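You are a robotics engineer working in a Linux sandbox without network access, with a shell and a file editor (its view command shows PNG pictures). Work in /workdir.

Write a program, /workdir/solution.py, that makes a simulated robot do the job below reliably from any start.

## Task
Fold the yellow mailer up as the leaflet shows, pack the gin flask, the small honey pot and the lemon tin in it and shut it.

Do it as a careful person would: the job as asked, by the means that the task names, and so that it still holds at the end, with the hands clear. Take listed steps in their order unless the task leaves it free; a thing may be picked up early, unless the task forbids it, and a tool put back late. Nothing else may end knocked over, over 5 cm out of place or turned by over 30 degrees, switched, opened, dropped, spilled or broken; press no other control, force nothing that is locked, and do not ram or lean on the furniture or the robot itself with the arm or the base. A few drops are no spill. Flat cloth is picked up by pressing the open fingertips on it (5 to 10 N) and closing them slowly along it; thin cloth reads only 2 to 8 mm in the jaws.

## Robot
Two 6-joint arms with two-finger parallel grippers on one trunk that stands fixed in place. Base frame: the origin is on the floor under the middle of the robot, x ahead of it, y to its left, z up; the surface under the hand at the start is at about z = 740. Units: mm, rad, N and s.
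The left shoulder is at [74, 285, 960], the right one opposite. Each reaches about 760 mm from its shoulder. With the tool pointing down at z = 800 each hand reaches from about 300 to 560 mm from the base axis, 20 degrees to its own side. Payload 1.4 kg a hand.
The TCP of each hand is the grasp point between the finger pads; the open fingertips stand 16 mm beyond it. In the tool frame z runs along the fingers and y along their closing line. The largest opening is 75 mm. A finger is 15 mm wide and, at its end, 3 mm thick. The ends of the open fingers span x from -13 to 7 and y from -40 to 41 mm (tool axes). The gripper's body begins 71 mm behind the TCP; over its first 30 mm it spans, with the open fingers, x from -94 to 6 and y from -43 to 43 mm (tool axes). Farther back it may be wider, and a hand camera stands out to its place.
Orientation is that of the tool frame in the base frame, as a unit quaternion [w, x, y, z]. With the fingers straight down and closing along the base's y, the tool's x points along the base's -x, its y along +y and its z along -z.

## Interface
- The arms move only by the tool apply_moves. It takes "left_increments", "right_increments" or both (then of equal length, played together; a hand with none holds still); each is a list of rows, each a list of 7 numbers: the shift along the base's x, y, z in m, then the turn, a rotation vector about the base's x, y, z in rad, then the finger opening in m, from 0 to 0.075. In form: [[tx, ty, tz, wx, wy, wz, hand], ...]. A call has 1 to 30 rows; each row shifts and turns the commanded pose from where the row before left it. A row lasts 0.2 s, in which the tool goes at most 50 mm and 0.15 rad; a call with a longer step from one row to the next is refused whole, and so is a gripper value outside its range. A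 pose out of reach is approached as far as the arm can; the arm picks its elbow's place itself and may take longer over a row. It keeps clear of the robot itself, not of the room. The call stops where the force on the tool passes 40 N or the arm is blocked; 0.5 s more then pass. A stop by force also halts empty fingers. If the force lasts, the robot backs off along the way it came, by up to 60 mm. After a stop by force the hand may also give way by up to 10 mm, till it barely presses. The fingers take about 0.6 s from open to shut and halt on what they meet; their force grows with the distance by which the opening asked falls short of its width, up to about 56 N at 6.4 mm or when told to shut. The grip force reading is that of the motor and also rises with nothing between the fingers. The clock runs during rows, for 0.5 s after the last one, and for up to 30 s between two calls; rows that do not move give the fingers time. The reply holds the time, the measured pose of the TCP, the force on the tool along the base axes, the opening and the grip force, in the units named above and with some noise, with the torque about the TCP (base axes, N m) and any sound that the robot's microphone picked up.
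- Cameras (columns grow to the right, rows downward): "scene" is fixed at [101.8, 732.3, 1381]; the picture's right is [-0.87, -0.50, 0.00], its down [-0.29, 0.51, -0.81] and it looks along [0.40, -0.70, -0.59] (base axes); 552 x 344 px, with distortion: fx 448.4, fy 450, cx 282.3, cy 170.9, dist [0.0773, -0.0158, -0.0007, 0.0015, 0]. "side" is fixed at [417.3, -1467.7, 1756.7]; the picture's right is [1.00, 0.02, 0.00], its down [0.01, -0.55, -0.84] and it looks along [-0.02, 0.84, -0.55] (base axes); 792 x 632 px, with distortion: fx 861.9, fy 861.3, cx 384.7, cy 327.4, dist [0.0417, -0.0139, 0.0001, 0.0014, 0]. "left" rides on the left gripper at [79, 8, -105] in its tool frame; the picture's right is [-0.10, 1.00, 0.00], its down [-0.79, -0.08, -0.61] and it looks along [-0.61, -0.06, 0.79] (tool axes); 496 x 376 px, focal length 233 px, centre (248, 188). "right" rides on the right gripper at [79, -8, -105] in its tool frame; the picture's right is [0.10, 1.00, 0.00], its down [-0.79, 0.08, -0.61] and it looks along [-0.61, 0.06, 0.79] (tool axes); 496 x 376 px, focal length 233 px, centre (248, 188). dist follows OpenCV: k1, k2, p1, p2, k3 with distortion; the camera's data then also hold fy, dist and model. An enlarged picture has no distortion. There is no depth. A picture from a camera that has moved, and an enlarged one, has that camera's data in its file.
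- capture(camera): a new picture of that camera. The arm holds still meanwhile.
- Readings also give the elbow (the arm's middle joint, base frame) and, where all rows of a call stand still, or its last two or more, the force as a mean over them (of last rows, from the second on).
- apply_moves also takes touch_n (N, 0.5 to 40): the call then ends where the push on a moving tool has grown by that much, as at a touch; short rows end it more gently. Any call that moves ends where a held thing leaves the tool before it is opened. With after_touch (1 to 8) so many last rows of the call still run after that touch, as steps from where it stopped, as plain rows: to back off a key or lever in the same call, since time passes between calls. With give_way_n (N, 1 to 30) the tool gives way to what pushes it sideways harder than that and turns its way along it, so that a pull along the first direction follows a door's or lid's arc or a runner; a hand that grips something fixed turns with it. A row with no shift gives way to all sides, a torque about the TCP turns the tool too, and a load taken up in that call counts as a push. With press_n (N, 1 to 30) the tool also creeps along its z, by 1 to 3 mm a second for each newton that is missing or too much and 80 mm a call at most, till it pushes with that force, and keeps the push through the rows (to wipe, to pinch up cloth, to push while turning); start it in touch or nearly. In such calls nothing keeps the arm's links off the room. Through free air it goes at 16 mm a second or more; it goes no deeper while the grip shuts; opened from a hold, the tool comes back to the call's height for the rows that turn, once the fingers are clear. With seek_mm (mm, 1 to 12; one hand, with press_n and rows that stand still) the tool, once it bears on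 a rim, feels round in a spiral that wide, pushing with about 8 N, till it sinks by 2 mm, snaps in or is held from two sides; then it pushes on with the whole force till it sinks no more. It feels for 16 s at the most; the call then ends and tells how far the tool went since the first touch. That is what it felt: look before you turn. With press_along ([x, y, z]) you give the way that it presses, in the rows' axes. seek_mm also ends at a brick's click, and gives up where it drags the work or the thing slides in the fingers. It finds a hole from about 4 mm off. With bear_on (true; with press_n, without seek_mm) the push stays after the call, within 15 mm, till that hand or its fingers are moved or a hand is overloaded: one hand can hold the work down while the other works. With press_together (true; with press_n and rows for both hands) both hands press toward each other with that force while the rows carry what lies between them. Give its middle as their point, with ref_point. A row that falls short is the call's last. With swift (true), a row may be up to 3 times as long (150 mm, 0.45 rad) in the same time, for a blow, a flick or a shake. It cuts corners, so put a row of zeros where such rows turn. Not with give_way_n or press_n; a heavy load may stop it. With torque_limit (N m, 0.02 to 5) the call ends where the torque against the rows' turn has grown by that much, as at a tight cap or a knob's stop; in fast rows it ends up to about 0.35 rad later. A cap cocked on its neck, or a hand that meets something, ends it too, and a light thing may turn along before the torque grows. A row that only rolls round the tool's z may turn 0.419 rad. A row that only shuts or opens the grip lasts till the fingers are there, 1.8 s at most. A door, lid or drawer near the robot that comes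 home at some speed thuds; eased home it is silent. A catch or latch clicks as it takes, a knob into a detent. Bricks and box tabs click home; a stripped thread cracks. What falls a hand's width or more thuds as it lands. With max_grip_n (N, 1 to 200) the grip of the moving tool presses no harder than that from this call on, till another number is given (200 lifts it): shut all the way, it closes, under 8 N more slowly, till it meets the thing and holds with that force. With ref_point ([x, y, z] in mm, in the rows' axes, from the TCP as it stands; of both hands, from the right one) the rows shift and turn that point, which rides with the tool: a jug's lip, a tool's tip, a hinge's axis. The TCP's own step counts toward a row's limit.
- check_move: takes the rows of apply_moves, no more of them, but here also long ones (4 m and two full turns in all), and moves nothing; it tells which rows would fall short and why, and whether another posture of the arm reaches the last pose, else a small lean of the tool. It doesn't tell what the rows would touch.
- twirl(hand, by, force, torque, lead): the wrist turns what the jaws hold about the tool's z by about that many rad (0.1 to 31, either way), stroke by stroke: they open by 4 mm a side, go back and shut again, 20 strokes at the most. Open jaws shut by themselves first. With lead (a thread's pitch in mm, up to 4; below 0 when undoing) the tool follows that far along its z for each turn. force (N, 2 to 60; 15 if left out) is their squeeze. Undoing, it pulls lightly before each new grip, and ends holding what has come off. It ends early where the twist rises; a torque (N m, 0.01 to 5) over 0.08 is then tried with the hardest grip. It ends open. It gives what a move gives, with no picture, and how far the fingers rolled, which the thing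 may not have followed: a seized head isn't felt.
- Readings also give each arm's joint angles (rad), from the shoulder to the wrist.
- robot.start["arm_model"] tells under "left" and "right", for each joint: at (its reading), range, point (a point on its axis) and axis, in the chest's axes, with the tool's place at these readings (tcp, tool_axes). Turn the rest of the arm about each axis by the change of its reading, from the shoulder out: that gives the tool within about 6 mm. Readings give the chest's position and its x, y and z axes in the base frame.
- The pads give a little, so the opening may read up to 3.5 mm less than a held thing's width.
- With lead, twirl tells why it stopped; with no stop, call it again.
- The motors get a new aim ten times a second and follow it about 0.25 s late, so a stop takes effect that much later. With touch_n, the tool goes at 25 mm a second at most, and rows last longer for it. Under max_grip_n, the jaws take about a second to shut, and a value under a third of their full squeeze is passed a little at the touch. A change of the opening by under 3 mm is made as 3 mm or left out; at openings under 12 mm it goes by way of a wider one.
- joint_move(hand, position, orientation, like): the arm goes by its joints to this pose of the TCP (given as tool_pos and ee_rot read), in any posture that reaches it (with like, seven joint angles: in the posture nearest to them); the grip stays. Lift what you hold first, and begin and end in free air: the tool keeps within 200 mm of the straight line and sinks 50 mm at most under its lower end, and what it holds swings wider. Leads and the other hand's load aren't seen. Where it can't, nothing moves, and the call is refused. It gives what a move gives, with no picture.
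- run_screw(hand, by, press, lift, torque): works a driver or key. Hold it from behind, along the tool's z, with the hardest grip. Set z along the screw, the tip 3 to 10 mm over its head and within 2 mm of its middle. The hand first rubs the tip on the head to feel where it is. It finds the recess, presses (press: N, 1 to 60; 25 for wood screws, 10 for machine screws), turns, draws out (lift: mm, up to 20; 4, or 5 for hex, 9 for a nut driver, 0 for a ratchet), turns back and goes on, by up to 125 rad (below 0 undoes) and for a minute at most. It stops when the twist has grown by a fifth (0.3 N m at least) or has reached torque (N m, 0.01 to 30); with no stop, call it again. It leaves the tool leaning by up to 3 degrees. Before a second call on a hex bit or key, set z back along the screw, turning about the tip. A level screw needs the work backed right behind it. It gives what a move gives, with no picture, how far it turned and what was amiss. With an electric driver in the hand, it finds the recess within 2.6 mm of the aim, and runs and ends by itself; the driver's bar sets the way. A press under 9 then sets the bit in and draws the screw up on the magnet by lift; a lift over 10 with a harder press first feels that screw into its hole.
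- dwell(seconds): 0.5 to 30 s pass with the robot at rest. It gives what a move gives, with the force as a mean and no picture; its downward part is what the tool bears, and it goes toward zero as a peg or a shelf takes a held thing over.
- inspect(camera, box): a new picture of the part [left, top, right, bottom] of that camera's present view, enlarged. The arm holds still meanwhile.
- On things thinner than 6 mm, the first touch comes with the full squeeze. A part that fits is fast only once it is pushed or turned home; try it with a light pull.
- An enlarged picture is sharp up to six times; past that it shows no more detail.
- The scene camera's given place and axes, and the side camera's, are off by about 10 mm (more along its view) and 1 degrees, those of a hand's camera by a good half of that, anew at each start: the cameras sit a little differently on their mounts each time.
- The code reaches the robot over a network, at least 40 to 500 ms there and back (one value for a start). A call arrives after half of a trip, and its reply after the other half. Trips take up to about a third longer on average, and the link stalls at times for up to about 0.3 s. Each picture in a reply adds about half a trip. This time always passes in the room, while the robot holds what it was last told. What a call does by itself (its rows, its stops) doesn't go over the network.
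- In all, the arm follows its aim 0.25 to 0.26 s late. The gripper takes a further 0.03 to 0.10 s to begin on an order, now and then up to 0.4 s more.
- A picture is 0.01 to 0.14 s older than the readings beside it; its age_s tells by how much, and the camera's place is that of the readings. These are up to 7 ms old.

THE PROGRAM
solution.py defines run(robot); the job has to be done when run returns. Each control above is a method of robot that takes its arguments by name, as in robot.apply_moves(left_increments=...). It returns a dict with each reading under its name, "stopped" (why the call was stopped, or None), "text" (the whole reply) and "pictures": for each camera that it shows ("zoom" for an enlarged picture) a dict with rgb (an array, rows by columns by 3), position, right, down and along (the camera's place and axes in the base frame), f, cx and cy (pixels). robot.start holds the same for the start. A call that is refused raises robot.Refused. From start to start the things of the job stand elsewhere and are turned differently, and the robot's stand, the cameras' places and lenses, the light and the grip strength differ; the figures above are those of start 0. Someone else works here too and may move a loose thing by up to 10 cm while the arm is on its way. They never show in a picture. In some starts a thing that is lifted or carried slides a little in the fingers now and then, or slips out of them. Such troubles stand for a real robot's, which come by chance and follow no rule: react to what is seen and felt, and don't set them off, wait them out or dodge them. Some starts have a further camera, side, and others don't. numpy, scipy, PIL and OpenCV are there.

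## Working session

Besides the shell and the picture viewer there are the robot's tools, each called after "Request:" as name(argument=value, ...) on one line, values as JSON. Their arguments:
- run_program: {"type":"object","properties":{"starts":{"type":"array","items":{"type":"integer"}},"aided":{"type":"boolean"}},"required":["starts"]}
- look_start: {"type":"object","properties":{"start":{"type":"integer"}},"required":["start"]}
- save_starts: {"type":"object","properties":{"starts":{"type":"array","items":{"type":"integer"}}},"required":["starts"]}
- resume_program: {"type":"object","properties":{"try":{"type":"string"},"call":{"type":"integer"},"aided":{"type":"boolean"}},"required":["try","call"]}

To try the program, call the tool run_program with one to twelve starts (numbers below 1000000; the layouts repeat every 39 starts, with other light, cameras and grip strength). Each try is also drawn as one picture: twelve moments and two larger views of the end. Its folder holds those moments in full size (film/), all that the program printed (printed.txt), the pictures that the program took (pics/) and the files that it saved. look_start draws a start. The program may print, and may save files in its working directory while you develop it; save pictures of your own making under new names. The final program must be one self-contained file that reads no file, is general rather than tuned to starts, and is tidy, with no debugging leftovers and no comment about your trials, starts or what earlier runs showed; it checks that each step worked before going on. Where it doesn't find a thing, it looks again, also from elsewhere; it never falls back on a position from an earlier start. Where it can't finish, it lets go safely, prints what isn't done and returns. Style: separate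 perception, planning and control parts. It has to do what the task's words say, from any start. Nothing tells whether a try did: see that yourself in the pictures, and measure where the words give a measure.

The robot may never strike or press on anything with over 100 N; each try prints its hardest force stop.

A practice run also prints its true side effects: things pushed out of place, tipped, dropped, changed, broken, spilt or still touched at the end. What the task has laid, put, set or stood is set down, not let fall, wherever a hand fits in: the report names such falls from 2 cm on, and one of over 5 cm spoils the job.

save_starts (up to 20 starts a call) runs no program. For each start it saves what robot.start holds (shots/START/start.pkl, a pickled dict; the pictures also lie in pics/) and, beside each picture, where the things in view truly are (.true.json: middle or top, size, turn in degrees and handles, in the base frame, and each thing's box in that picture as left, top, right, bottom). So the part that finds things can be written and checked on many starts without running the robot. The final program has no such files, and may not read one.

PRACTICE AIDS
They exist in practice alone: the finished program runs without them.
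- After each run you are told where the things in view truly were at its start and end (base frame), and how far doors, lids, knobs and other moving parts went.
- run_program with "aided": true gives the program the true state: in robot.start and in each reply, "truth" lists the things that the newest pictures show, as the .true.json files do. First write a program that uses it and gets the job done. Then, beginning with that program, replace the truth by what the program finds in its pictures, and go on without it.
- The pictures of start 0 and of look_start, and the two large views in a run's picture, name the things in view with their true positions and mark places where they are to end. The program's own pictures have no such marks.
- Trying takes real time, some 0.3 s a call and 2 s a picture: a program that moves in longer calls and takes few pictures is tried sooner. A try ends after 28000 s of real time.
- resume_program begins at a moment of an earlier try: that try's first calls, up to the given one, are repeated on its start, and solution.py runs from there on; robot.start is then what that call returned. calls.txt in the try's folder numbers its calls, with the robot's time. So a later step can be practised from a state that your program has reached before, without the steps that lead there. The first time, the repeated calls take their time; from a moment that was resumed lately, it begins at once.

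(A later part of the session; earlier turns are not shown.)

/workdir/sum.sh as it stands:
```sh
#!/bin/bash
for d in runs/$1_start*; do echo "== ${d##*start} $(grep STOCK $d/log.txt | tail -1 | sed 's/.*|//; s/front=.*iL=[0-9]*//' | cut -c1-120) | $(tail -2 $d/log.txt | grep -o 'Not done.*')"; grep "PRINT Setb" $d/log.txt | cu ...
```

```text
truly, parts that move: yellow mailer left back ear turns from 90 (shut) to 0 (open) degrees: 0 at the start, 0 to 172 on the way, 89.5 at the end; yellow mailer left outer wall turns from 90 (shut) to 0 (open) degrees: -0 at the start, -0 to 90.6 on the way, 89.6 at the end; yellow mailer left wall top turns from 90 (shut) to 0 (open) degrees: 0 at the start, 0 to 98.9 on the way, 80.7 at the end; yellow mailer left inner wall turns from 90 (shut) to 0 (open) degrees: 0 at the start, -1.1 to 112.2 on the way, 98.5 at the end; yellow mailer back wall turns from 90 (shut) to 0 (open) degrees: -0 at the start, -0.2 to 91.3 on the way, 91.3 at the end; yellow mailer left lid wing turns from 90 (shut) to 0 (open) degrees: 0 at the start, -1.4 to 172 on the way, 93.3 at the end; yellow mailer left front ear turns from 90 (shut) to 0 (open) degrees: -0 at the start, -0 to 172 on the way, 89.5 at the end; yellow mailer right wall top turns from 90 (shut) to 0 (open) degrees: 0 at the start, 0 to 97.5 on the way, 81.4 at the end

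start 161: the program ran to its end; ended at 1548 s after 650 calls; force stops 0; side effects: none; picture: runs/146_start161/film.png
truly, at the start (base frame, mm): yellow mailer middle [391.0, -113.0, 741.0], turned -73.0 degrees; gin flask middle [308.0, 240.0, 751.0], turned 102.0 degrees; yellow mailer inside top [395.0, -111.0, 743.0], turned -73.0 degrees; small honey pot middle [253.0, -370.0, 756.0], turned -145.0 degrees; lemon tin middle [322.0, -481.0, 749.0], turned 105.0 degrees; yellow mailer left front ear middle [281.0, -27.0, 741.0], turned to -0.0 degrees (shut 90.0, open 0.0); yellow mailer left wall top middle [347.0, 36.0, 741.0], turned to 0.0 degrees (shut 90.0, open 0.0); yellow mailer left outer wall middle [356.0, 5.0, 741.0], turned to -0.0 degrees (shut 90.0, open 0.0); yellow mailer right front ear middle [345.0, -245.0, 741.0], turned to -0.0 degrees (shut 90.0, open 0.0); yellow mailer left inner wall middle [338.0, 66.0, 741.0], turned to 0.0 degrees (shut 90.0, open 0.0); yellow mailer right inner wall middle [444.0, -291.0, 741.0], turned to 0.0 degrees (shut 90.0, open 0.0); yellow mailer right wall top middle [435.0, -261.0, 741.0], turned to 0.0 degrees (shut 90.0, open 0.0); yellow mailer right outer wall middle [426.0, -230.0, 741.0], turned to -0.0 degrees (shut 90.0, open 0.0); yellow mailer front wall middle [312.0, -136.0, 741.0], turned to 0.0 degrees (shut 90.0, open 0.0); yellow mailer left back ear middle [437.0, 20.0, 741.0], turned to 0.0 degrees (shut 90.0, open 0.0); yellow mailer back wall middle [471.0, -89.0, 741.0], turned to -0.0 degrees (shut 90.0, open 0.0)
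truly, at the end (base frame, mm): yellow mailer middle [423.0, -11.0, 741.0], turned -92.0 degrees; gin flask middle [445.0, -30.0, 754.0], turned -2.0 degrees; yellow mailer inside top [427.0, -12.0, 743.0], turned -92.0 degrees; small honey pot middle [395.0, -48.0, 759.0], turned 169.0 degrees; lemon tin middle [406.0, 37.0, 752.0], turned 90.0 degrees; yellow mailer right wall top middle [419.0, -102.0, 800.0], turned to 82.1 degrees (shut 90.0, open 0.0); yellow mailer left wall top middle [427.0, 79.0, 800.0], turned to 80.2 degrees (shut 90.0, open 0.0); yellow mailer right front ear middle [389.0, -100.0, 769.0], turned to 89.5 degrees (shut 90.0, open 0.0); yellow mailer left front ear middle [396.0, 80.0, 769.0], turned to 89.5 degrees (shut 90.0, open 0.0); yellow mailer right lid wing middle [421.0, -93.0, 776.0], turned to 91.5 degrees (shut 90.0, open 0.0); yellow mailer right outer wall middle [419.0, -105.0, 771.0], turned to 89.6 degrees (shut 90.0, open 0.0); yellow mailer right inner wall middle [420.0, -98.0, 772.0], turned to 97.1 degrees (shut 90.0, open 0.0); yellow mailer left lid wing middle [427.0, 69.0, 776.0], turned to 93.6 degrees (shut 90.0, open 0.0); yellow mailer left outer wall middle [427.0, 82.0, 771.0], turned to 89.6 degrees (shut 90.0, open 0.0); yellow mailer left inner wall middle [427.0, 75.0, 772.0], turned to 99.0 degrees (shut 90.0, open 0.0); yellow mailer left back ear middle [456.0, 77.0, 769.0], turned to 89.5 degrees (shut 90.0, open 0.0)
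truly, parts that move: yellow mailer left front ear turns from 90 (shut) to 0 (open) degrees: -0 at the start, -0 to 172 on the way, 89.5 at the end; yellow mailer left wall top turns from 90 (shut) to 0 (open) degrees: 0 at the start, 0 to 98.2 on the way, 80.2 at the end; yellow mailer left outer wall turns from 90 (shut) to 0 (open) degrees: -0 at the start, -0 to 90.5 on the way, 89.6 at the end; yellow mailer right front ear turns from 90 (shut) to 0 (open) degrees: -0 at the start, -0 to 172 on the way, 89.5 at the end; yellow mailer left inner wall turns from 90 (shut) to 0 (open) degrees: 0 at the start, 0 to 111.3 on the way, 99 at the end; yellow mailer right inner wall turns from 90 (shut) to 0 (open) degrees: 0 at the start, 0 to 111.1 on the way, 97.1 at the end; yellow mailer right wall top turns from 90 (shut) to 0 (open) degrees: 0 at the start, 0 to 97.5 on the way, 82.1 at the end; yellow mailer right outer wall turns from 90 (shut) to 0 (open) degrees: -0 at the start, -0 to 90.5 on the way, 89.6 at the end

start 163: the program ran to its end; ended at 1614 s after 734 calls; force stops 0; side effects: none; picture: runs/146_start163/film.png
truly, at the start (base frame, mm): yellow mailer middle [519.0, -76.0, 741.0], turned 147.0 degrees; gin flask middle [466.0, 217.0, 751.0], turned -43.0 degrees; yellow mailer inside top [517.0, -80.0, 743.0], turned 147.0 degrees; small honey pot middle [628.0, -288.0, 756.0], turned 13.0 degrees; lemon tin middle [511.0, -379.0, 749.0], turned 145.0 degrees; yellow mailer right lid wing middle [342.0, -158.0, 741.0], turned to 0.0 degrees (shut 90.0, open 0.0); yellow mailer tuck flap middle [386.0, -279.0, 741.0], turned to -0.0 degrees (shut 90.0, open 0.0); yellow mailer lid middle [429.0, -214.0,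 741.0], turned to -0.0 degrees (shut 90.0, open 0.0); yellow mailer right inner wall middle [363.0, 26.0, 741.0], turned to 0.0 degrees (shut 90.0, open 0.0); yellow mailer right back ear middle [379.0, -83.0, 741.0], turned to 0.0 degrees (shut 90.0, open 0.0); yellow mailer back wall middle [473.0, -146.0, 741.0], turned to -0.0 degrees (shut 90.0, open 0.0); yellow mailer right wall top middle [389.0, 8.0, 741.0], turned to 0.0 degrees (shut 90.0, open 0.0); yellow mailer left lid wing middle [515.0, -271.0, 741.0], turned to 0.0 degrees (shut 90.0, open 0.0); yellow mailer right outer wall middle [416.0, -9.0, 741.0], turned to -0.0 degrees (shut 90.0, open 0.0); yellow mailer right front ear middle [468.0, 54.0, 741.0], turned to -0.0 degrees (shut 90.0, open 0.0); yellow mailer left back ear middle [569.0, -207.0, 741.0], turned to 0.0 degrees (shut 90.0, open 0.0)
truly, at the end (base frame, mm): yellow mailer middle [410.0, 6.0, 741.0], turned -90.0 degrees; gin flask middle [433.0, 20.0, 754.0], turned -180.0 degrees; small honey pot middle [384.0, 41.0, 759.0], turned -3.0 degrees; yellow mailer left wall top middle [410.0, 96.0, 800.0], turned to 83.7 degrees (shut 90.0, open 0.0); yellow mailer right wall top middle [411.0, -85.0, 800.0], turned to 80.7 degrees (shut 90.0, open 0.0); yellow mailer left front ear middle [379.0, 96.0, 769.0], turned to 89.5 degrees (shut 90.0, open 0.0); yellow mailer left lid wing middle [410.0, 87.0, 776.0], turned to 92.5 degrees (shut 90.0, open 0.0); yellow mailer left outer wall middle [410.0, 99.0, 771.0], turned to 89.5 degrees (shut 90.0, open 0.0); yellow mailer right lid wing middle [412.0, -76.0, 776.0], turned to 92.0 degrees (shut 90.0, open 0.0); yellow mailer right outer wall middle [411.0, -88.0, 771.0], turned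 to 89.6 degrees (shut 90.0, open 0.0); yellow mailer left inner wall middle [410.0, 92.0, 772.0], turned to 95.6 degrees (shut 90.0, open 0.0); yellow mailer right inner wall middle [411.0, -81.0, 772.0], turned to 98.5 degrees (shut 90.0, open 0.0); yellow mailer left back ear middle [439.0, 96.0, 769.0], turned to 89.5 degrees (shut 90.0, open 0.0); yellow mailer right back ear middle [441.0, -84.0, 769.0], turned to 89.5 degrees (shut 90.0, open 0.0); yellow mailer lid middle [411.0, 6.0, 797.0], turned to 91.3 degrees (shut 90.0, open 0.0); yellow mailer front wall middle [356.0, 5.0, 770.0], turned to 89.3 degrees (shut 90.0, open 0.0)
truly, parts that move: yellow mailer right lid wing turns from 90 (shut) to 0 (open) degrees: 0 at the start, -1.4 to 172 on the way, 92 at the end; yellow mailer tuck flap turns from 90 (shut) to 0 (open) degrees: -0 at the start, -0 to 124.2 on the way, 88.2 at the end; yellow mailer lid turns from 90 (shut) to 0 (open) degrees: -0 at the start, -1.2 to 91.4 on the way, 91.3 at the end; yellow mailer right inner wall turns from 90 (shut) to 0 (open) degrees: 0 at the start, 0 to 109.9 on the way, 98.5 at the end; yellow mailer right back ear turns from 90 (shut) to 0 (open) degrees: 0 at the start, 0 to 172 on the way, 89.5 at the end; yellow mailer back wall turns from 90 (shut) to 0 (open) degrees: -0 at the start, -0 to 91.3 on the way, 91.2 at the end; yellow mailer right wall top turns from 90 (shut) to 0 (open) degrees: 0 at the start, 0 to 99.1 on the way, 80.7 at the end; yellow mailer left lid wing turns from 90 (shut) to 0 (open) degrees: 0 at the start, 0 to 172 on the way, 92.5 at the end

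start 164: the program ran to its end; ended at 1445 s after 606 calls; force stops 0; side effects: none; picture: runs/146_start164/film.png
truly, at the start (base frame, mm): yellow mailer middle [417.0, -54.0, 741.0], turned -100.0 degrees; gin flask middle [462.0, 353.0, 751.0], turned -76.0 degrees; yellow mailer inside top [421.0, -54.0, 743.0], turned -100.0 degrees; small honey pot middle [307.0, -256.0, 756.0], turned -70.0 degrees; lemon tin middle [510.0, -301.0, 749.0], turned 97.0 degrees; yellow mailer right front ear middle [318.0, -152.0, 741.0], turned to -0.0 degrees (shut 90.0, open 0.0); yellow mailer right outer wall middle [397.0, -174.0, 741.0], turned to -0.0 degrees (shut 90.0, open 0.0); yellow mailer right wall top middle [391.0, -206.0, 741.0], turned to 0.0 degrees (shut 90.0, open 0.0); yellow mailer right inner wall middle [386.0, -238.0, 741.0], turned to 0.0 degrees (shut 90.0, open 0.0); yellow mailer right back ear middle [479.0, -179.0, 741.0], turned to 0.0 degrees (shut 90.0, open 0.0); yellow mailer front wall middle [336.0, -40.0, 741.0], turned to 0.0 degrees (shut 90.0, open 0.0); yellow mailer left front ear middle [356.0, 72.0, 741.0], turned to -0.0 degrees (shut 90.0, open 0.0); yellow mailer back wall middle [499.0, -68.0, 741.0], turned to -0.0 degrees (shut 90.0, open 0.0); yellow mailer right lid wing middle [563.0, -183.0, 741.0], turned to 0.0 degrees (shut 90.0, open 0.0); yellow mailer left outer wall middle [438.0, 67.0, 741.0], turned to -0.0 degrees (shut 90.0, open 0.0); yellow mailer left wall top middle [443.0, 99.0, 741.0], turned to 0.0 degrees (shut 90.0, open 0.0)
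truly, at the end (base frame, mm): yellow mailer middle [408.0, 1.0, 741.0], turned -88.0 degrees; gin flask middle [430.0, 12.0, 754.0], turned -179.0 degrees; yellow mailer inside top [412.0, 1.0, 743.0], turned -88.0 degrees; small honey pot middle [382.0, 36.0, 759.0], turned -83.0 degrees; lemon tin middle [390.0, -47.0, 752.0], turned 84.0 degrees; yellow mailer left wall top middle [405.0, 91.0, 800.0], turned to 80.5 degrees (shut 90.0, open 0.0); yellow mailer right wall top middle [411.0, -89.0, 800.0], turned to 83.5 degrees (shut 90.0, open 0.0); yellow mailer right front ear middle [380.0, -90.0, 769.0], turned to 89.5 degrees (shut 90.0, open 0.0); yellow mailer left front ear middle [374.0, 90.0, 769.0], turned to 89.5 degrees (shut 90.0, open 0.0); yellow mailer left lid wing middle [406.0, 82.0, 776.0], turned to 92.5 degrees (shut 90.0, open 0.0); yellow mailer left outer wall middle [405.0, 94.0, 771.0], turned to 89.6 degrees (shut 90.0, open 0.0); yellow mailer right lid wing middle [412.0, -80.0, 776.0], turned to 92.1 degrees (shut 90.0, open 0.0); yellow mailer left inner wall middle [405.0, 87.0, 772.0], turned to 98.7 degrees (shut 90.0, open 0.0); yellow mailer right outer wall middle [411.0, -93.0, 771.0], turned to 89.6 degrees (shut 90.0, open 0.0); yellow mailer right inner wall middle [411.0, -85.0, 772.0], turned to 95.7 degrees (shut 90.0, open 0.0); yellow mailer left back ear middle [434.0, 92.0, 769.0], turned to 89.5 degrees (shut 90.0, open 0.0)
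truly, parts that move: yellow mailer right front ear turns from 90 (shut) to 0 (open) degrees: -0 at the start, -0 to 172 on the way, 89.5 at the end; yellow mailer right outer wall turns from 90 (shut) to 0 (open) degrees: -0 at the start, -0 to 90.4 on the way, 89.6 at the end; yellow mailer right wall top turns from 90 (shut) to 0 (open) degrees: 0 at the start, 0 to 99.3 on the way, 83.5 at the end; yellow mailer right inner wall turns from 90 (shut) to 0 (open) degrees: 0 at the start, 0 to 99.5 on the way, 95.7 at the end; yellow mailer right back ear turns from 90 (shut) to 0 (open) degrees: 0 at the start, 0 to 172 on the way, 89.5 at the end; yellow mailer front wall turns from 90 (shut) to 0 (open) degrees: 0 at the start, 0 to 92.5 on the way, 89.2 at the end; yellow mailer left front ear turns from 90 (shut) to 0 (open) degrees: -0 at the start, -0 to 172 on the way, 89.5 at the end; yellow mailer back wall turns from 90 (shut) to 0 (open) degrees: -0 at the start, -0 to 91.3 on the way, 91.2 at the end

start 165: the program ran to its end; ended at 1598 s after 638 calls; force stops 0; side effects: none; picture: runs/146_start165/film.png
truly, at the start (base frame, mm): yellow mailer middle [410.0, 96.0, 741.0], turned -109.0 degrees; gin flask middle [415.0, 417.0, 751.0], turned 67.0 degrees; yellow mailer inside top [414.0, 95.0, 743.0], turned -109.0 degrees; small honey pot middle [317.0, -305.0, 756.0], turned -50.0 degrees; lemon tin middle [332.0, -223.0, 749.0], turned 72.0 degrees; yellow mailer left front ear middle [370.0, 230.0, 741.0], turned to -0.0 degrees (shut 90.0, open 0.0); yellow mailer front wall middle [332.0, 123.0, 741.0], turned to 0.0 degrees (shut 90.0, open 0.0); yellow mailer left outer wall middle [450.0, 212.0, 741.0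], turned to -0.0 degrees (shut 90.0, open 0.0); yellow mailer left wall top middle [461.0, 242.0, 741.0], turned to 0.0 degrees (shut 90.0, open 0.0); yellow mailer left inner wall middle [471.0, 272.0, 741.0], turned to 0.0 degrees (shut 90.0, open 0.0); yellow mailer right inner wall middle [349.0, -80.0, 741.0], turned to 0.0 degrees (shut 90.0, open 0.0); yellow mailer left back ear middle [524.0, 177.0, 741.0], turned to 0.0 degrees (shut 90.0, open 0.0); yellow mailer right wall top middle [359.0, -50.0, 741.0], turned to 0.0 degrees (shut 90.0, open 0.0); yellow mailer right front ear middle [296.0, 15.0, 741.0], turned to -0.0 degrees (shut 90.0, open 0.0); yellow mailer back wall middle [489.0, 69.0, 741.0], turned to -0.0 degrees (shut 90.0, open 0.0); yellow mailer right outer wall middle [370.0, -20.0, 741.0], turned to -0.0 degrees (shut 90.0, open 0.0)
truly, at the end (base frame, mm): yellow mailer middle [413.0, -1.0, 741.0], turned -91.0 degrees; gin flask middle [434.0, -16.0, 754.0], turned -2.0 degrees; yellow mailer inside top [417.0, -1.0, 743.0], turned -91.0 degrees; small honey pot middle [385.0, -40.0, 759.0], turned -98.0 degrees; lemon tin middle [397.0, 46.0, 752.0], turned 55.0 degrees; yellow mailer right wall top middle [412.0, -91.0, 800.0], turned to 79.6 degrees (shut 90.0, open 0.0); yellow mailer left wall top middle [415.0, 90.0, 800.0], turned to 80.3 degrees (shut 90.0, open 0.0); yellow mailer left front ear middle [384.0, 90.0, 769.0], turned to 89.5 degrees (shut 90.0, open 0.0); yellow mailer right front ear middle [381.0, -90.0, 769.0], turned to 89.5 degrees (shut 90.0, open 0.0); yellow mailer right lid wing middle [413.0, -82.0, 776.0], turned to 91.4 degrees (shut 90.0, open 0.0); yellow mailer left lid wing middle [416.0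, 80.0, 776.0], turned to 93.5 degrees (shut 90.0, open 0.0); yellow mailer right outer wall middle [412.0, -94.0, 771.0], turned to 89.6 degrees (shut 90.0, open 0.0); yellow mailer left outer wall middle [415.0, 93.0, 771.0], turned to 89.6 degrees (shut 90.0, open 0.0); yellow mailer right inner wall middle [412.0, -87.0, 772.0], turned to 99.6 degrees (shut 90.0, open 0.0); yellow mailer left inner wall middle [415.0, 86.0, 772.0], turned to 98.9 degrees (shut 90.0, open 0.0); yellow mailer right back ear middle [442.0, -91.0, 769.0], turned to 89.5 degrees (shut 90.0, open 0.0)
truly, parts that move: yellow mailer left front ear turns from 90 (shut) to 0 (open) degrees: -0 at the start, -0 to 172 on the way, 89.5 at the end; yellow mailer front wall turns from 90 (shut) to 0 (open) degrees: 0 at the start, -0.1 to 92.5 on the way, 89.3 at the end; yellow mailer left outer wall turns from 90 (shut) to 0 (open) degrees: -0 at the start, -0.1 to 90.5 on the way, 89.6 at the end; yellow mailer left wall top turns from 90 (shut) to 0 (open) degrees: 0 at the start, 0 to 98.9 on the way, 80.3 at the end; yellow mailer left inner wall turns from 90 (shut) to 0 (open) degrees: 0 at the start, 0 to 111.9 on the way, 98.9 at the end; yellow mailer right inner wall turns from 90 (shut) to 0 (open) degrees: 0 at the start, 0 to 112.3 on the way, 99.6 at the end; yellow mailer left back ear turns from 90 (shut) to 0 (open) degrees: 0 at the start, 0 to 172 on the way, 89.5 at the end; yellow mailer right wall top turns from 90 (shut) to 0 (open) degrees: 0 at the start, 0 to 96.2 on the way, 79.6 at the end

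start 166: the program ran to its end; ended at 1556 s after 621 calls; force stops 0; side effects: none; picture: runs/146_start166/film.png
truly, at the start (base frame, mm): yellow mailer middle [360.0, 49.0, 741.0], turned -114.0 degrees; gin flask middle [317.0, 467.0, 751.0], turned 25.0 degrees; yellow mailer inside top [364.0, 48.0, 743.0], turned -114.0 degrees; small honey pot middle [427.0, -210.0, 756.0], turned 176.0 degrees; lemon tin middle [404.0, -285.0, 749.0], turned -103.0 degrees; yellow mailer left front ear middle [333.0, 187.0, 741.0], turned to -0.0 degrees (shut 90.0, open 0.0); yellow mailer front wall middle [285.0, 83.0, 741.0], turned to 0.0 degrees (shut 90.0, open 0.0); yellow mailer right inner wall middle [283.0, -121.0, 741.0], turned to 0.0 degrees (shut 90.0, open 0.0); yellow mailer right wall top middle [296.0, -92.0, 741.0], turned to 0.0 degrees (shut 90.0, open 0.0); yellow mailer left outer wall middle [411.0, 161.0, 741.0], turned to -0.0 degrees (shut 90.0, open 0.0); yellow mailer right outer wall middle [310.0, -62.0, 741.0], turned to -0.0 degrees (shut 90.0, open 0.0); yellow mailer left wall top middle [424.0, 190.0, 741.0], turned to 0.0 degrees (shut 90.0, open 0.0); yellow mailer right back ear middle [388.0, -88.0, 741.0], turned to 0.0 degrees (shut 90.0, open 0.0); yellow mailer left inner wall middle [437.0, 219.0, 741.0], turned to 0.0 degrees (shut 90.0, open 0.0); yellow mailer right front ear middle [239.0, -20.0, 741.0], turned to -0.0 degrees (shut 90.0, open 0.0); yellow mailer left back ear middle [481.0, 119.0, 741.0], turned to 0.0 degrees (shut 90.0, open 0.0)
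truly, at the end (base frame, mm): yellow mailer middle [428.0, 3.0, 741.0], turned -91.0 degrees; gin flask middle [451.0, 19.0, 754.0], turned 179.0 degrees; yellow mailer inside top [432.0, 3.0, 743.0], turned -91.0 degrees; small honey pot middle [404.0, 39.0, 759.0], turned 163.0 degrees; lemon tin middle [406.0, -43.0, 752.0], turned -148.0 degrees; yellow mailer left wall top middle [430.0, 93.0, 800.0], turned to 80.3 degrees (shut 90.0, open 0.0); yellow mailer right wall top middle [427.0, -88.0, 800.0], turned to 80.5 degrees (shut 90.0, open 0.0); yellow mailer left front ear middle [399.0, 93.0, 769.0], turned to 89.5 degrees (shut 90.0, open 0.0); yellow mailer right front ear middle [396.0, -87.0, 769.0], turned to 89.5 degrees (shut 90.0, open 0.0); yellow mailer left lid wing middle [430.0, 84.0, 776.0], turned to 92.8 degrees (shut 90.0, open 0.0); yellow mailer left outer wall middle [430.0, 96.0, 771.0], turned to 89.6 degrees (shut 90.0, open 0.0); yellow mailer right lid wing middle [428.0, -79.0, 776.0], turned to 91.6 degrees (shut 90.0, open 0.0); yellow mailer left inner wall middle [430.0, 89.0, 772.0], turned to 98.9 degrees (shut 90.0, open 0.0); yellow mailer right outer wall middle [427.0, -91.0, 771.0], turned to 89.6 degrees (shut 90.0, open 0.0); yellow mailer right inner wall middle [427.0, -84.0, 772.0], turned to 98.7 degrees (shut 90.0, open 0.0); yellow mailer left back ear middle [459.0, 92.0, 769.0], turned to 89.5 degrees (shut 90.0, open 0.0)
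truly, parts that move: yellow mailer left front ear turns from 90 (shut) to 0 (open) degrees: -0 at the start, -0 to 172 on the way, 89.5 at the end; yellow mailer front wall turns from 90 (shut) to 0 (open) degrees: 0 at the start, 0 to 92.5 on the way, 89.2 at the end; yellow mailer right inner wall turns from 90 (shut) to 0 (open) degrees: 0 at the start, 0 to 103.8 on the way, 98.7 at the end; yellow mailer right wall top turns from 90 (shut) to 0 (open) degrees: 0 at the start, 0 to 92.4 on the way, 80.5 at the end; yellow mailer left outer wall turns from 90 (shut) to 0 (open) degrees: -0 at the start, -0 to 90.6 on the way, 89.6 at the end; yellow mailer right outer wall turns from 90 (shut) to 0 (open) degrees: -0 at the start, -0 to 90.5 on the way, 89.6 at the end; yellow mailer left wall top turns from 90 (shut) to 0 (open) degrees: 0 at the start, 0 to 98.5 on the way, 80.3 at the end; yellow mailer right back ear turns from 90 (shut) to 0 (open) degrees: 0 at the start, 0 to 172 on the way, 89.5 at the end

start 167: the program ran to its end; ended at 1129 s after 503 calls; force stops 0; side effects: none; picture: runs/146_start167/film.png
truly, at the start (base frame, mm): yellow mailer middle [362.0, -7.0, 741.0], turned -117.0 degrees; gin flask middle [366.0, 239.0, 751.0], turned -101.0 degrees; yellow mailer inside top [366.0, -9.0, 743.0], turned -117.0 degrees; small honey pot middle [551.0, -395.0, 756.0], turned 159.0 degrees; lemon tin middle [415.0, -273.0, 749.0], turned 69.0 degrees; yellow mailer left front ear middle [340.0, 131.0, 741.0], turned to -0.0 degrees (shut 90.0, open 0.0); yellow mailer right inner wall middle [278.0, -174.0, 741.0], turned to 0.0 degrees (shut 90.0, open 0.0); yellow mailer right back ear middle [384.0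, -145.0, 741.0], turned to 0.0 degrees (shut 90.0, open 0.0); yellow mailer front wall middle [288.0, 30.0, 741.0], turned to 0.0 degrees (shut 90.0, open 0.0); yellow mailer right wall top middle [293.0, -146.0, 741.0], turned to 0.0 degrees (shut 90.0, open 0.0); yellow mailer right outer wall middle [307.0, -117.0, 741.0], turned to -0.0 degrees (shut 90.0, open 0.0); yellow mailer left outer wall middle [417.0, 102.0, 741.0], turned to -0.0 degrees (shut 90.0, open 0.0); yellow mailer left wall top middle [431.0, 131.0, 741.0], turned to 0.0 degrees (shut 90.0, open 0.0); yellow mailer right lid wing middle [463.0, -173.0, 741.0], turned to 0.0 degrees (shut 90.0, open 0.0); yellow mailer left inner wall middle [446.0, 160.0, 741.0], turned to 0.0 degrees (shut 90.0, open 0.0); yellow mailer right front ear middle [238.0, -72.0, 741.0], turned to -0.0 degrees (shut 90.0, open 0.0)
truly, at the end (base frame, mm): yellow mailer middle [411.0, 26.0, 741.0], turned -94.0 degrees; gin flask middle [380.0, 370.0, 751.0], turned -107.0 degrees; yellow mailer inside top [415.0, 26.0, 743.0], turned -94.0 degrees; small honey pot middle [551.0, -395.0, 756.0], turned 159.0 degrees; lemon tin middle [365.0, -383.0, 749.0], turned 70.0 degrees; yellow mailer right inner wall middle [404.0, -92.0, 816.0], turned to 70.2 degrees (shut 90.0, open 0.0); yellow mailer right wall top middle [403.0, -105.0, 790.0], turned to 0.8 degrees (shut 90.0, open 0.0); yellow mailer left front ear middle [362.0, 117.0, 778.0], turned to 93.7 degrees (shut 90.0, open 0.0); yellow mailer right front ear middle [351.0, -58.0, 778.0], turned to 95.1 degrees (shut 90.0, open 0.0); yellow mailer right outer wall middle [404.0, -85.0, 764.0], turned to 51.6 degrees (shut 90.0, open 0.0); yellow mailer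 left inner wall middle [422.0, 210.0, 753.0], turned to 2.1 degrees (shut 90.0, open 0.0); yellow mailer left back ear middle [473.0, 112.0, 778.0], turned to 90.3 degrees (shut 90.0, open 0.0); yellow mailer left wall top middle [420.0, 180.0, 743.0], turned to 15.4 degrees (shut 90.0, open 0.0); yellow mailer left outer wall middle [418.0, 148.0, 742.0], turned to 0.5 degrees (shut 90.0, open 0.0); yellow mailer right back ear middle [462.0, -65.0, 778.0], turned to 95.5 degrees (shut 90.0, open 0.0); yellow mailer front wall middle [338.0, 30.0, 763.0], turned to 49.1 degrees (shut 90.0, open 0.0)
truly, parts that move: yellow mailer left front ear turns from 90 (shut) to 0 (open) degrees: -0 at the start, -0 to 172 on the way, 93.7 at the end; yellow mailer right inner wall turns from 90 (shut) to 0 (open) degrees: 0 at the start, 0 to 121.3 on the way, 70.2 at the end; yellow mailer right back ear turns from 90 (shut) to 0 (open) degrees: 0 at the start, 0 to 172 on the way, 95.5 at the end; yellow mailer front wall turns from 90 (shut) to 0 (open) degrees: 0 at the start, 0 to 92.6 on the way, 49.1 at the end; yellow mailer right wall top turns from 90 (shut) to 0 (open) degrees: 0 at the start, -7.1 to 87.8 on the way, 0.8 at the end; yellow mailer right outer wall turns from 90 (shut) to 0 (open) degrees: -0 at the start, -0.1 to 90.5 on the way, 51.6 at the end; yellow mailer left outer wall turns from 90 (shut) to 0 (open) degrees: -0 at the start, -0 to 8 on the way, 0.5 at the end; yellow mailer left wall top turns from 90 (shut) to 0 (open) degrees: 0 at the start, 0 to 40.3 on the way, 15.4 at the end

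start 168: the program ran to its end; ended at 946 s after 423 calls; force stops 0; side effects: none; picture: runs/146_start168/film.png
truly, at the start (base frame, mm): yellow mailer middle [394.0, 69.0, 741.0], turned -101.0 degrees; gin flask middle [431.0, 491.0, 751.0], turned -18.0 degrees; yellow mailer inside top [398.0, 69.0, 743.0], turned -101.0 degrees; small honey pot middle [466.0, -341.0, 756.0], turned 50.0 degrees; lemon tin middle [426.0, -219.0, 749.0], turned -16.0 degrees; yellow mailer left front ear middle [335.0, 196.0, 741.0], turned to -0.0 degrees (shut 90.0, open 0.0); yellow mailer right inner wall middle [360.0, -114.0, 741.0], turned to 0.0 degrees (shut 90.0, open 0.0); yellow mailer right wall top middle [366.0, -83.0, 741.0], turned to 0.0 degrees (shut 90.0, open 0.0); yellow mailer left outer wall middle [417.0, 190.0, 741.0], turned to -0.0 degrees (shut 90.0, open 0.0); yellow mailer left wall top middle [423.0, 222.0, 741.0], turned to 0.0 degrees (shut 90.0, open 0.0); yellow mailer right outer wall middle [372.0, -51.0, 741.0], turned to -0.0 degrees (shut 90.0, open 0.0); yellow mailer right front ear middle [293.0, -27.0, 741.0], turned to -0.0 degrees (shut 90.0, open 0.0); yellow mailer front wall middle [313.0, 85.0, 741.0], turned to -0.0 degrees (shut 90.0, open 0.0); yellow mailer left inner wall middle [429.0, 253.0, 741.0], turned to 0.0 degrees (shut 90.0, open 0.0); yellow mailer left back ear middle [495.0, 166.0, 741.0], turned to 0.0 degrees (shut 90.0, open 0.0); yellow mailer right back ear middle [453.0, -57.0, 741.0], turned to 0.0 degrees (shut 90.0, open 0.0)
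truly, at the end (base frame, mm): yellow mailer middle [400.0, 11.0, 741.0], turned -93.0 degrees; gin flask middle [431.0, 491.0, 751.0], turned -18.0 degrees; yellow mailer inside top [404.0, 11.0, 743.0], turned -93.0 degrees; small honey pot middle [466.0, -341.0, 756.0], turned 50.0 degrees; lemon tin middle [368.0, -383.0, 749.0], turned -16.0 degrees; yellow mailer right lid wing middle [465.0, -95.0, 851.0], turned to 0.1 degrees (shut 90.0, open 0.0); yellow mailer left lid wing middle [477.0, 111.0, 851.0], turned to -0.6 degrees (shut 90.0, open 0.0); yellow mailer right wall top middle [396.0, -79.0, 801.0], turned to 70.9 degrees (shut 90.0, open 0.0); yellow mailer left front ear middle [371.0, 103.0, 772.0], turned to 89.9 degrees (shut 90.0, open 0.0); yellow mailer right front ear middle [361.0, -77.0, 772.0], turned to 89.5 degrees (shut 90.0, open 0.0); yellow mailer tuck flap middle [483.0, 7.0, 927.0], turned to -0.0 degrees (shut 90.0, open 0.0); yellow mailer right outer wall middle [395.0, -82.0, 771.0], turned to 89.8 degrees (shut 90.0, open 0.0); yellow mailer right inner wall middle [396.0, -75.0, 773.0], turned to 108.0 degrees (shut 90.0, open 0.0); yellow mailer left inner wall middle [411.0, 196.0, 754.0], turned to 2.9 degrees (shut 90.0, open 0.0); yellow mailer right back ear middle [430.0, -80.0, 772.0], turned to 89.5 degrees (shut 90.0, open 0.0); yellow mailer left back ear middle [440.0, 100.0, 772.0], turned to 88.8 degrees (shut 90.0, open 0.0)
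truly, parts that move: yellow mailer left front ear turns from 90 (shut) to 0 (open) degrees: -0 at the start, -0 to 172 on the way, 89.9 at the end; yellow mailer right inner wall turns from 90 (shut) to 0 (open) degrees: 0 at the start, 0 to 114 on the way, 108 at the end; yellow mailer right wall top turns from 90 (shut) to 0 (open) degrees: 0 at the start, 0 to 99.6 on the way, 70.9 at the end; yellow mailer left outer wall turns from 90 (shut) to 0 (open) degrees: -0 at the start, -0 to 4.2 on the way, 0.9 at the end; yellow mailer left wall top turns from 90 (shut) to 0 (open) degrees: 0 at the start, 0 to 42.9 on the way, 16.7 at the end; yellow mailer right outer wall turns from 90 (shut) to 0 (open) degrees: -0 at the start, -0 to 90.5 on the way, 89.8 at the end; yellow mailer right front ear turns from 90 (shut) to 0 (open) degrees: -0 at the start, -0 to 172 on the way, 89.5 at the end; yellow mailer front wall turns from 90 (shut) to 0 (open) degrees: -0 at the start, -0 to 92.5 on the way, 82 at the end

start 190: the program ran to its end; ended at 1086 s after 463 calls; force stops 0; side effects: none; picture: runs/146_start190/film.png
truly, at the start (base frame, mm): yellow mailer middle [385.0, -103.0, 741.0], turned -74.0 degrees; gin flask middle [371.0, 342.0, 751.0], turned -63.0 degrees; yellow mailer inside top [389.0, -101.0, 743.0], turned -74.0 degrees; small honey pot middle [493.0, -355.0, 756.0], turned -174.0 degrees; lemon tin middle [539.0, -272.0, 749.0], turned -101.0 degrees; yellow mailer left inner wall middle [333.0, 76.0, 741.0], turned to 0.0 degrees (shut 90.0, open 0.0); yellow mailer left wall top middle [342.0, 46.0, 741.0], turned to 0.0 degrees (shut 90.0, open 0.0); yellow mailer left outer wall middle [351.0,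 15.0, 741.0], turned to -0.0 degrees (shut 90.0, open 0.0); yellow mailer left front ear middle [275.0, -17.0, 741.0], turned to -0.0 degrees (shut 90.0, open 0.0); yellow mailer left back ear middle [432.0, 29.0, 741.0], turned to 0.0 degrees (shut 90.0, open 0.0); yellow mailer right front ear middle [339.0, -235.0, 741.0], turned to -0.0 degrees (shut 90.0, open 0.0); yellow mailer left lid wing middle [515.0, 43.0, 741.0], turned to 0.0 degrees (shut 90.0, open 0.0); yellow mailer front wall middle [306.0, -126.0, 741.0], turned to 0.0 degrees (shut 90.0, open 0.0); yellow mailer back wall middle [465.0, -79.0, 741.0], turned to -0.0 degrees (shut 90.0, open 0.0); yellow mailer right outer wall middle [420.0, -220.0, 741.0], turned to -0.0 degrees (shut 90.0, open 0.0); yellow mailer right wall top middle [429.0, -251.0, 741.0], turned to 0.0 degrees (shut 90.0, open 0.0)
truly, at the end (base frame, mm): yellow mailer middle [396.0, 26.0, 741.0], turned -88.0 degrees; gin flask middle [371.0, 342.0, 751.0], turned -63.0 degrees; yellow mailer inside top [400.0, 26.0, 743.0], turned -88.0 degrees; small honey pot middle [493.0, -355.0, 756.0], turned -174.0 degrees; lemon tin middle [539.0, -272.0, 749.0], turned -101.0 degrees; yellow mailer left lid wing middle [463.0, 132.0, 851.0], turned to -0.4 degrees (shut 90.0, open 0.0); yellow mailer right lid wing middle [470.0, -74.0, 851.0], turned to 0.1 degrees (shut 90.0, open 0.0); yellow mailer right wall top middle [399.0, -64.0, 801.0], turned to 73.2 degrees (shut 90.0, open 0.0); yellow mailer left front ear middle [358.0, 113.0, 772.0], turned to 95.2 degrees (shut 90.0, open 0.0); yellow mailer right front ear middle [364.0, -65.0, 772.0], turned to 89.9 degrees (shut 90.0, open 0.0); yellow mailer tuck flap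 middle [478.0, 29.0, 927.0], turned to -0.0 degrees (shut 90.0, open 0.0); yellow mailer right outer wall middle [399.0, -67.0, 771.0], turned to 89.7 degrees (shut 90.0, open 0.0); yellow mailer right inner wall middle [399.0, -60.0, 773.0], turned to 105.8 degrees (shut 90.0, open 0.0); yellow mailer left inner wall middle [389.0, 211.0, 754.0], turned to 4.9 degrees (shut 90.0, open 0.0); yellow mailer left back ear middle [427.0, 118.0, 772.0], turned to 89.1 degrees (shut 90.0, open 0.0); yellow mailer right back ear middle [433.0, -62.0, 772.0], turned to 89.9 degrees (shut 90.0, open 0.0)
truly, parts that move: yellow mailer left inner wall turns from 90 (shut) to 0 (open) degrees: 0 at the start, 0 to 20.4 on the way, 4.9 at the end; yellow mailer left wall top turns from 90 (shut) to 0 (open) degrees: 0 at the start, 0 to 40.1 on the way, 15 at the end; yellow mailer left outer wall turns from 90 (shut) to 0 (open) degrees: -0 at the start, -0 to 2.6 on the way, 0.5 at the end; yellow mailer left front ear turns from 90 (shut) to 0 (open) degrees: -0 at the start, -0 to 172 on the way, 95.2 at the end; yellow mailer left back ear turns from 90 (shut) to 0 (open) degrees: 0 at the start, 0 to 172 on the way, 89.1 at the end; yellow mailer right front ear turns from 90 (shut) to 0 (open) degrees: -0 at the start, -0 to 172 on the way, 89.9 at the end; yellow mailer left lid wing turns from 90 (shut) to 0 (open) degrees: 0 at the start, -0.4 to 1.3 on the way, -0.4 at the end; yellow mailer front wall turns from 90 (shut) to 0 (open) degrees: 0 at the start, 0 to 92.2 on the way, 81.8 at the end

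start 192: the program ran to its end; ended at 1629 s after 637 calls; force stops 0; side effects: none; picture: runs/146_start192/film.png
truly, at the start (base frame, mm): yellow mailer middle [371.0, 23.0, 741.0], turned 156.0 degrees; gin flask middle [309.0, 296.0, 751.0], turned -167.0 degrees; yellow mailer inside top [370.0, 19.0, 743.0], turned 156.0 degrees; small honey pot middle [376.0, -388.0, 756.0], turned 73.0 degrees; lemon tin middle [468.0, -287.0, 749.0], turned -69.0 degrees; yellow mailer right outer wall middle [259.0, 72.0, 741.0], turned to -0.0 degrees (shut 90.0, open 0.0); yellow mailer right wall top middle [229.0, 85.0, 741.0], turned to -0.0 degrees (shut 90.0, open 0.0); yellow mailer tuck flap middle [274.0, -199.0, 741.0], turned to -0.0 degrees (shut 90.0, open 0.0); yellow mailer left lid wing middle [399.0, -170.0, 741.0], turned to 0.0 degrees (shut 90.0, open 0.0); yellow mailer right back ear middle [234.0, -6.0, 741.0], turned to 0.0 degrees (shut 90.0, open 0.0); yellow mailer right inner wall middle [200.0, 98.0, 741.0], turned to -0.0 degrees (shut 90.0, open 0.0); yellow mailer right front ear middle [300.0, 143.0, 741.0], turned to -0.0 degrees (shut 90.0, open 0.0); yellow mailer lid middle [305.0, -128.0, 741.0], turned to -0.0 degrees (shut 90.0, open 0.0); yellow mailer back wall middle [338.0, -53.0, 741.0], turned to -0.0 degrees (shut 90.0, open 0.0); yellow mailer front wall middle [404.0, 99.0, 741.0], turned to 0.0 degrees (shut 90.0, open 0.0); yellow mailer left back ear middle [442.0, -98.0, 741.0], turned to 0.0 degrees (shut 90.0, open 0.0)
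truly, at the end (base frame, mm): yellow mailer middle [418.0, -6.0, 741.0], turned -92.0 degrees; gin flask middle [443.0, 7.0, 754.0], turned 178.0 degrees; yellow mailer inside top [422.0, -6.0, 743.0], turned -92.0 degrees; yellow mailer left wall top middle [422.0, 84.0, 800.0], turned to 82.1 degrees (shut 90.0, open 0.0); yellow mailer right wall top middle [415.0, -96.0, 800.0], turned to 81.5 degrees (shut 90.0, open 0.0); yellow mailer left front ear middle [391.0, 85.0, 769.0], turned to 89.5 degrees (shut 90.0, open 0.0); yellow mailer right front ear middle [384.0, -95.0, 769.0], turned to 89.5 degrees (shut 90.0, open 0.0); yellow mailer left lid wing middle [422.0, 74.0, 776.0], turned to 93.6 degrees (shut 90.0, open 0.0); yellow mailer left outer wall middle [422.0, 87.0, 771.0], turned to 89.6 degrees (shut 90.0, open 0.0); yellow mailer right lid wing middle [416.0, -87.0, 776.0], turned to 92.1 degrees (shut 90.0, open 0.0); yellow mailer left inner wall middle [422.0, 80.0, 772.0], turned to 97.1 degrees (shut 90.0, open 0.0); yellow mailer right outer wall middle [415.0, -100.0, 771.0], turned to 89.6 degrees (shut 90.0, open 0.0); yellow mailer right inner wall middle [415.0, -92.0, 772.0], turned to 97.7 degrees (shut 90.0, open 0.0); yellow mailer left back ear middle [451.0, 83.0, 769.0], turned to 89.5 degrees (shut 90.0, open 0.0); yellow mailer right back ear middle [444.0, -97.0, 769.0], turned to 89.5 degrees (shut 90.0, open 0.0); yellow mailer lid middle [419.0, -6.0, 797.0], turned to 91.3 degrees (shut 90.0, open 0.0)
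truly, parts that move: yellow mailer right outer wall turns from 90 (shut) to 0 (open) degrees: -0 at the start, -0 to 90.5 on the way, 89.6 at the end; yellow mailer right wall top turns from 90 (shut) to 0 (open) degrees: -0 at the start, -0 to 99.6 on the way, 81.5 at the end; yellow mailer tuck flap turns from 90 (shut) to 0 (open) degrees: -0 at the start, -0 to 125.5 on the way, 88.3 at the end; yellow mailer left lid wing turns from 90 (shut) to 0 (open) degrees: 0 at the start, -1.2 to 172 on the way, 93.6 at the end; yellow mailer right back ear turns from 90 (shut) to 0 (open) degrees: 0 at the start, 0 to 172 on the way, 89.5 at the end; yellow mailer right inner wall turns from 90 (shut) to 0 (open) degrees: -0 at the start, -0 to 109.6 on the way, 97.7 at the end; yellow mailer right front ear turns from 90 (shut) to 0 (open) degrees: -0 at the start, -0 to 172 on the way, 89.5 at the end; yellow mailer lid turns from 90 (shut) to 0 (open) degrees: -0 at the start, -1.1 to 91.3 on the way, 91.3 at the end
```

```bash
cd /workdir && ./sum.sh 146 | cut -c1-170; for s in 168; do awk '/DO lock_first/{c++} c==1' runs/146_start$s/log.txt | cut -c1-170 | head -75; done
```

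```text
== 156  lid=91 tuck=88 wR=92 wL=92 flask[-14.  21.  12.]y-1 pot[-38. -26.  18.] tin[ 43. -24.  10.] | 
== 157  lid=91 tuck=88 wR=92 wL=92 flask[-17.  22.  12.]y-0 pot[-35. -27.  18.] tin[ 48. -23.  10.] | 
== 158  lid=91 tuck=88 wR=92 wL=93 flask[-13.  23.  12.]y0 pot[-36. -25.  18.] tin[ 46. -23.  10.] | 
      1 pack the flask: the flask does not get down to the floor of the mailer.
      1 pack the tin: stopped in row 6 (right hand): the held thing left the tool; the commanded pose is now the measured one.
== 161  lid=91 tuck=88 wR=92 wL=94 flask[18. 23. 12.]y-180 pot[ 38. -27.  18.] tin[-47. -19.  10.] | 
== 163  lid=91 tuck=88 wR=92 wL=92 flask[-14.  23.  12.]y-0 pot[-35. -26.  18.] tin[ 46. -22.  10.] | 
      2 lock the first side: a move would meet the counter with its left hand.
== 164  lid=91 tuck=88 wR=92 wL=92 flask[-10.  22.  12.]y-1 pot[-36. -25.  18.] tin[ 47. -20.  10.] | 
== 165  lid=91 tuck=88 wR=91 wL=94 flask[15. 21. 12.]y179 pot[ 39. -27.  18.] tin[-47. -17.  10.] | 
== 166  lid=91 tuck=88 wR=92 wL=93 flask[-16.  23.  12.]y-0 pot[-36. -25.  18.] tin[ 46. -21.  10.] | 
== 167  front=49 back=44 feR=95 beR=96 oR=52 iR=70 feL=94 beL=90 tL=15  | 
      1 lock the first side: a move would meet the robot with its right hand.
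      2 lock the first side: the fingers missed an ear.
      3 lock the first side: the inner wall did not roll over.
== 168    | 
      1 lock the first side: the tabs did not click.
      5 lock the first side: the mailer is not as expected.
== 190    | 
      1 crease the ears and flaps: the mailer is not as expected.
      1 lock the first side: the walls did not stand upright.
      1 lock the first side: the tabs did not click.
      3 lock the first side: the mailer is not as expected.
== 192  lid=91 tuck=88 wR=92 wL=94 flask[-14.  25.  12.]y0 pot[-33. -23.  18.] tin[ 47. -21.  10.] | 
214 DO lock_first_side s=1 s=[(45, 43), (52, 90)] g=[55 25] 0.2s
  217 v56 look pinch_ear r q0.94/130 d[-0.6  2.5  0.2] tip[-0.2 -0.1  0.3] err[-0.3  1.8  0.3] 
  225 v57 look relay r q0.88/86 d[ 2.6 -2.7  0.3] tip[0. 0. 0.] err[ 0.4 -0.9  0.8] 
  228 v58 look pinch_ear l q0.95/96 d[ 0.1  1.3 -1. ] tip[-0.1 -0.2  0. ] err[ 0.5  0.3 -0.2] 
  236 v59 look stand_wall r q0.92/112 d[ 0.1 -1.4  0.4] tip[-0.   0.3 -0.4] err[ 0.5 -1.1  0.3] 
  . 240 stand_wa r 55,-84,30 lag -0,0,-0 w31.0  front=45 back=43 feR=90 beR=90 tR=18 iR=3 feL=90 beL=90 tL=17 iL=3
  . 241 stand_wa r 56,-83,29 lag -1,-0,0 w2.3 
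  . 242 stand_wa r 56,-55,43 lag -1,-0,-1 w2.3  front=88
  . 244 stand_wa l -91,30,15 lag -0,3,3 w2.0  back=88 beL=81
  . 245 stand_wa r 55,-55,43 lag -0,0,-1 w40.3 
  . 246 stand_wa r 71,-55,79 lag 1,-0,-1 w40.3 
  247 v60 look stand_wall r q0.91/98 d[ 0.3 -0.7  0.3] tip[0. 0. 0.] err[ 0.9 -1.7  0.6] 
  250 v61 look crease_sid r q0.89/128 d[-0.3  1.2  0.6] tip[-0.3 -2.  -1.6] err[0.5 0.4 1.4] 
  . 252 crease_s r 184,1,29 lag 1,-1,-2 w44.5 
  . 253 crease_s r 167,-0,61 lag 1,0,-0 w44.5  oR=10 tR=29 iR=9
  . 254 crease_s r 148,-1,82 lag -2,1,2 w44.5  oR=24 tR=34 iR=11
  . 255 crease_s r 120,1,99 lag -2,-1,-0 w44.5  oR=40 tR=40 iR=13
  . 256 crease_s r 78,-0,104 lag 1,0,1 w44.5  oR=73 tR=34 iR=11
  . 257 crease_s r 46,1,93 lag -5,-1,3 w44.5  oR=90 tR=43 iR=14
  . 258 crease_s r 36,2,76 lag -5,-2,2 w44.5  tR=70
  . 259 crease_s r 30,4,60 lag -1,-4,-2 w44.5  tR=92
  . 260 crease_s r 131,-0,93 lag 1,0,2 w44.5  oR=49 tR=45 iR=6
  . 261 crease_s r 150,-24,129 lag 2,-2,-3 w44.5 
  263 v62 look roll_side r q0.88/99 d[-0.3 -0.4 -0. ] tip[0.9 1.1 0. ] err[0.2 0.  1.3] 
  . 265 roll_sid r 77,-0,52 lag 3,0,-1 w58.3  oR=90 tR=74 iR=9
  . 266 roll_sid r 80,-6,41 lag -1,6,8 w44.6  oR=88 tR=93 iR=14
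  . 267 roll_sid r 81,-6,39 lag -1,6,6 w40.0  oR=90 tR=99
  . 268 roll_sid r 78,-4,36 lag -0,4,2 w40.0  iR=24
  . 269 roll_sid r 77,-3,29 lag -0,3,2 w37.3  iR=38
  . 270 roll_sid r 81,-1,24 lag -1,1,0 w31.5  iR=53
271 STOP in row 3 (right hand): the held thing left the tool; the commanded  [] squeeze_side:2244<roll_side:2232<lock_first_side:2267
  . 272 squeeze_ r 83,2,22 lag 0,-2,-2 w26.5 l -92,31,14 lag 1,4,4 w2.0  tR=88 iR=73
  . 272 squeeze_ r 83,2,22 lag 0,-2,-2 w26.5 
273 STOP in row 2 (right hand): the held thing left the tool; the commanded  [] squeeze_side:2245<roll_side:2232<lock_first_side:2267
  . 274 squeeze_ r 92,-1,19 lag -2,1,1 w14.2 l -88,33,16 lag -2,1,3 w2.0  tR=70 iR=109
  . 274 squeeze_ r 92,-1,19 lag -2,1,1 w14.2 
  . 275 squeeze_ r 92,1,20 lag -2,-1,1 w9.2  tR=68 iR=112
  . 276 squeeze_ r 92,1,20 lag -2,-1,0 w9.7 
  . 277 squeeze_ r 92,0,18 lag -2,0,2 w9.9 
  . 278 squeeze_ r 92,-1,17 lag -2,2,3 w9.9  tR=70 iR=110
  . 279 squeeze_ r 93,-2,12 lag -3,2,8 w10.1  tR=72 iR=108
  . 280 squeeze_ r 94,-5,6 lag -4,5,14 w10.3 
  . 281 squeeze_ r 91,-0,10 lag -1,0,10 w8.8 
  . 282 squeeze_ r 91,-5,10 lag -2,5,10 w25.7  iR=101
  . 283 squeeze_ r 87,-6,14 lag -3,6,6 w25.9  iR=95
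284 STOP in row 2 (right hand): the held thing left the tool; the commanded  [] squeeze_side:2245<roll_side:2232<lock_first_side:2267
  . 285 squeeze_ r 92,-4,16 lag -2,4,4 w12.6 l -90,32,15 lag -1,2,3 w2.0  iR=109
  . 285 squeeze_ r 92,-4,16 lag -2,4,4 w12.6 
  . 286 squeeze_ r 89,-2,18 lag 1,2,2 w8.6 box -1,3,-0 tR=68 iR=112 oL=2
  . 287 squeeze_ r 89,-2,18 lag 1,2,2 w9.2 
  . 288 squeeze_ r 89,-4,17 lag 0,4,4 w9.2 
  . 289 squeeze_ r 90,-5,13 lag 0,5,7 w9.5  feL=88
  . 290 squeeze_ r 91,-7,12 lag -1,7,8 w9.5  tR=70 iR=110
  . 291 squeeze_ r 93,-9,10 lag -3,10,10 w9.4  tR=72 iR=109
  . 292 squeeze_ r 89,-2,17 lag 1,2,4 w8.6 
  . 293 squeeze_ r 87,0,20 lag 3,-0,1 w25.7 box -1,1,-0 iR=98
  . 294 squeeze_ r 84,1,20 lag -0,-1,-1 w25.7  iR=93
295 STOP in row 2 (right hand): the held thing left the tool; the commanded  [] squeeze_side:2245<roll_side:2232<lock_first_side:2267
  . 296 squeeze_ r 90,1,20 lag -0,-1,0 w13.3 l -90,32,15 lag 0,2,3 w2.0  feR=91 tR=69 iR=108
  . 296 squeeze_ r 90,1,20 lag -0,-1,0 w13.3 
  . 297 squeeze_ r 90,1,22 lag -1,-1,-2 w8.8  tR=66 iR=114 feL=90
  . 298 squeeze_ r 90,1,22 lag -1,-1,-2 w9.2 
  . 299 squeeze_ r 91,-1,20 lag -1,1,0 w9.4 
  . 300 squeeze_ r 91,-2,18 lag -1,2,2 w9.5 
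  . 301 squeeze_ r 93,-5,16 lag -3,5,5 w9.5  tR=68 iR=112
  . 302 squeeze_ r 96,-8,11 lag -6,8,10 w9.5  tR=72 iR=108
  . 303 squeeze_ r 90,1,20 lag -1,-1,-0 w8.8 
  . 304 squeeze_ r 89,-2,21 lag 1,2,-0 w25.9  feR=89 tR=69 iR=100
  . 305 squeeze_ r 86,-1,19 lag -2,1,1 w25.9  oR=89 tR=72 iR=93
306 STOP in row 2 (right hand): the held thing left the tool; the commanded  [] squeeze_side:2245<roll_side:2232<lock_first_side:2267
  . 307 squeeze_ r 91,-1,19 lag -1,1,1 w12.4 l -89,33,16 lag -1,1,2 w2.0  oR=90 tR=70 iR=109
  . 307 squeeze_ r 91,-1,19 lag -1,1,1 w12.4 
  . 308 squeeze_ r 91,-1,22 lag -1,1,-1 w8.6  tR=68 iR=112
  . 309 squeeze_ r 90,-1,22 lag -1,1,-1 w9.4 
  . 310 squeeze_ r 91,-3,20 lag -1,3,1 w9.5 
```

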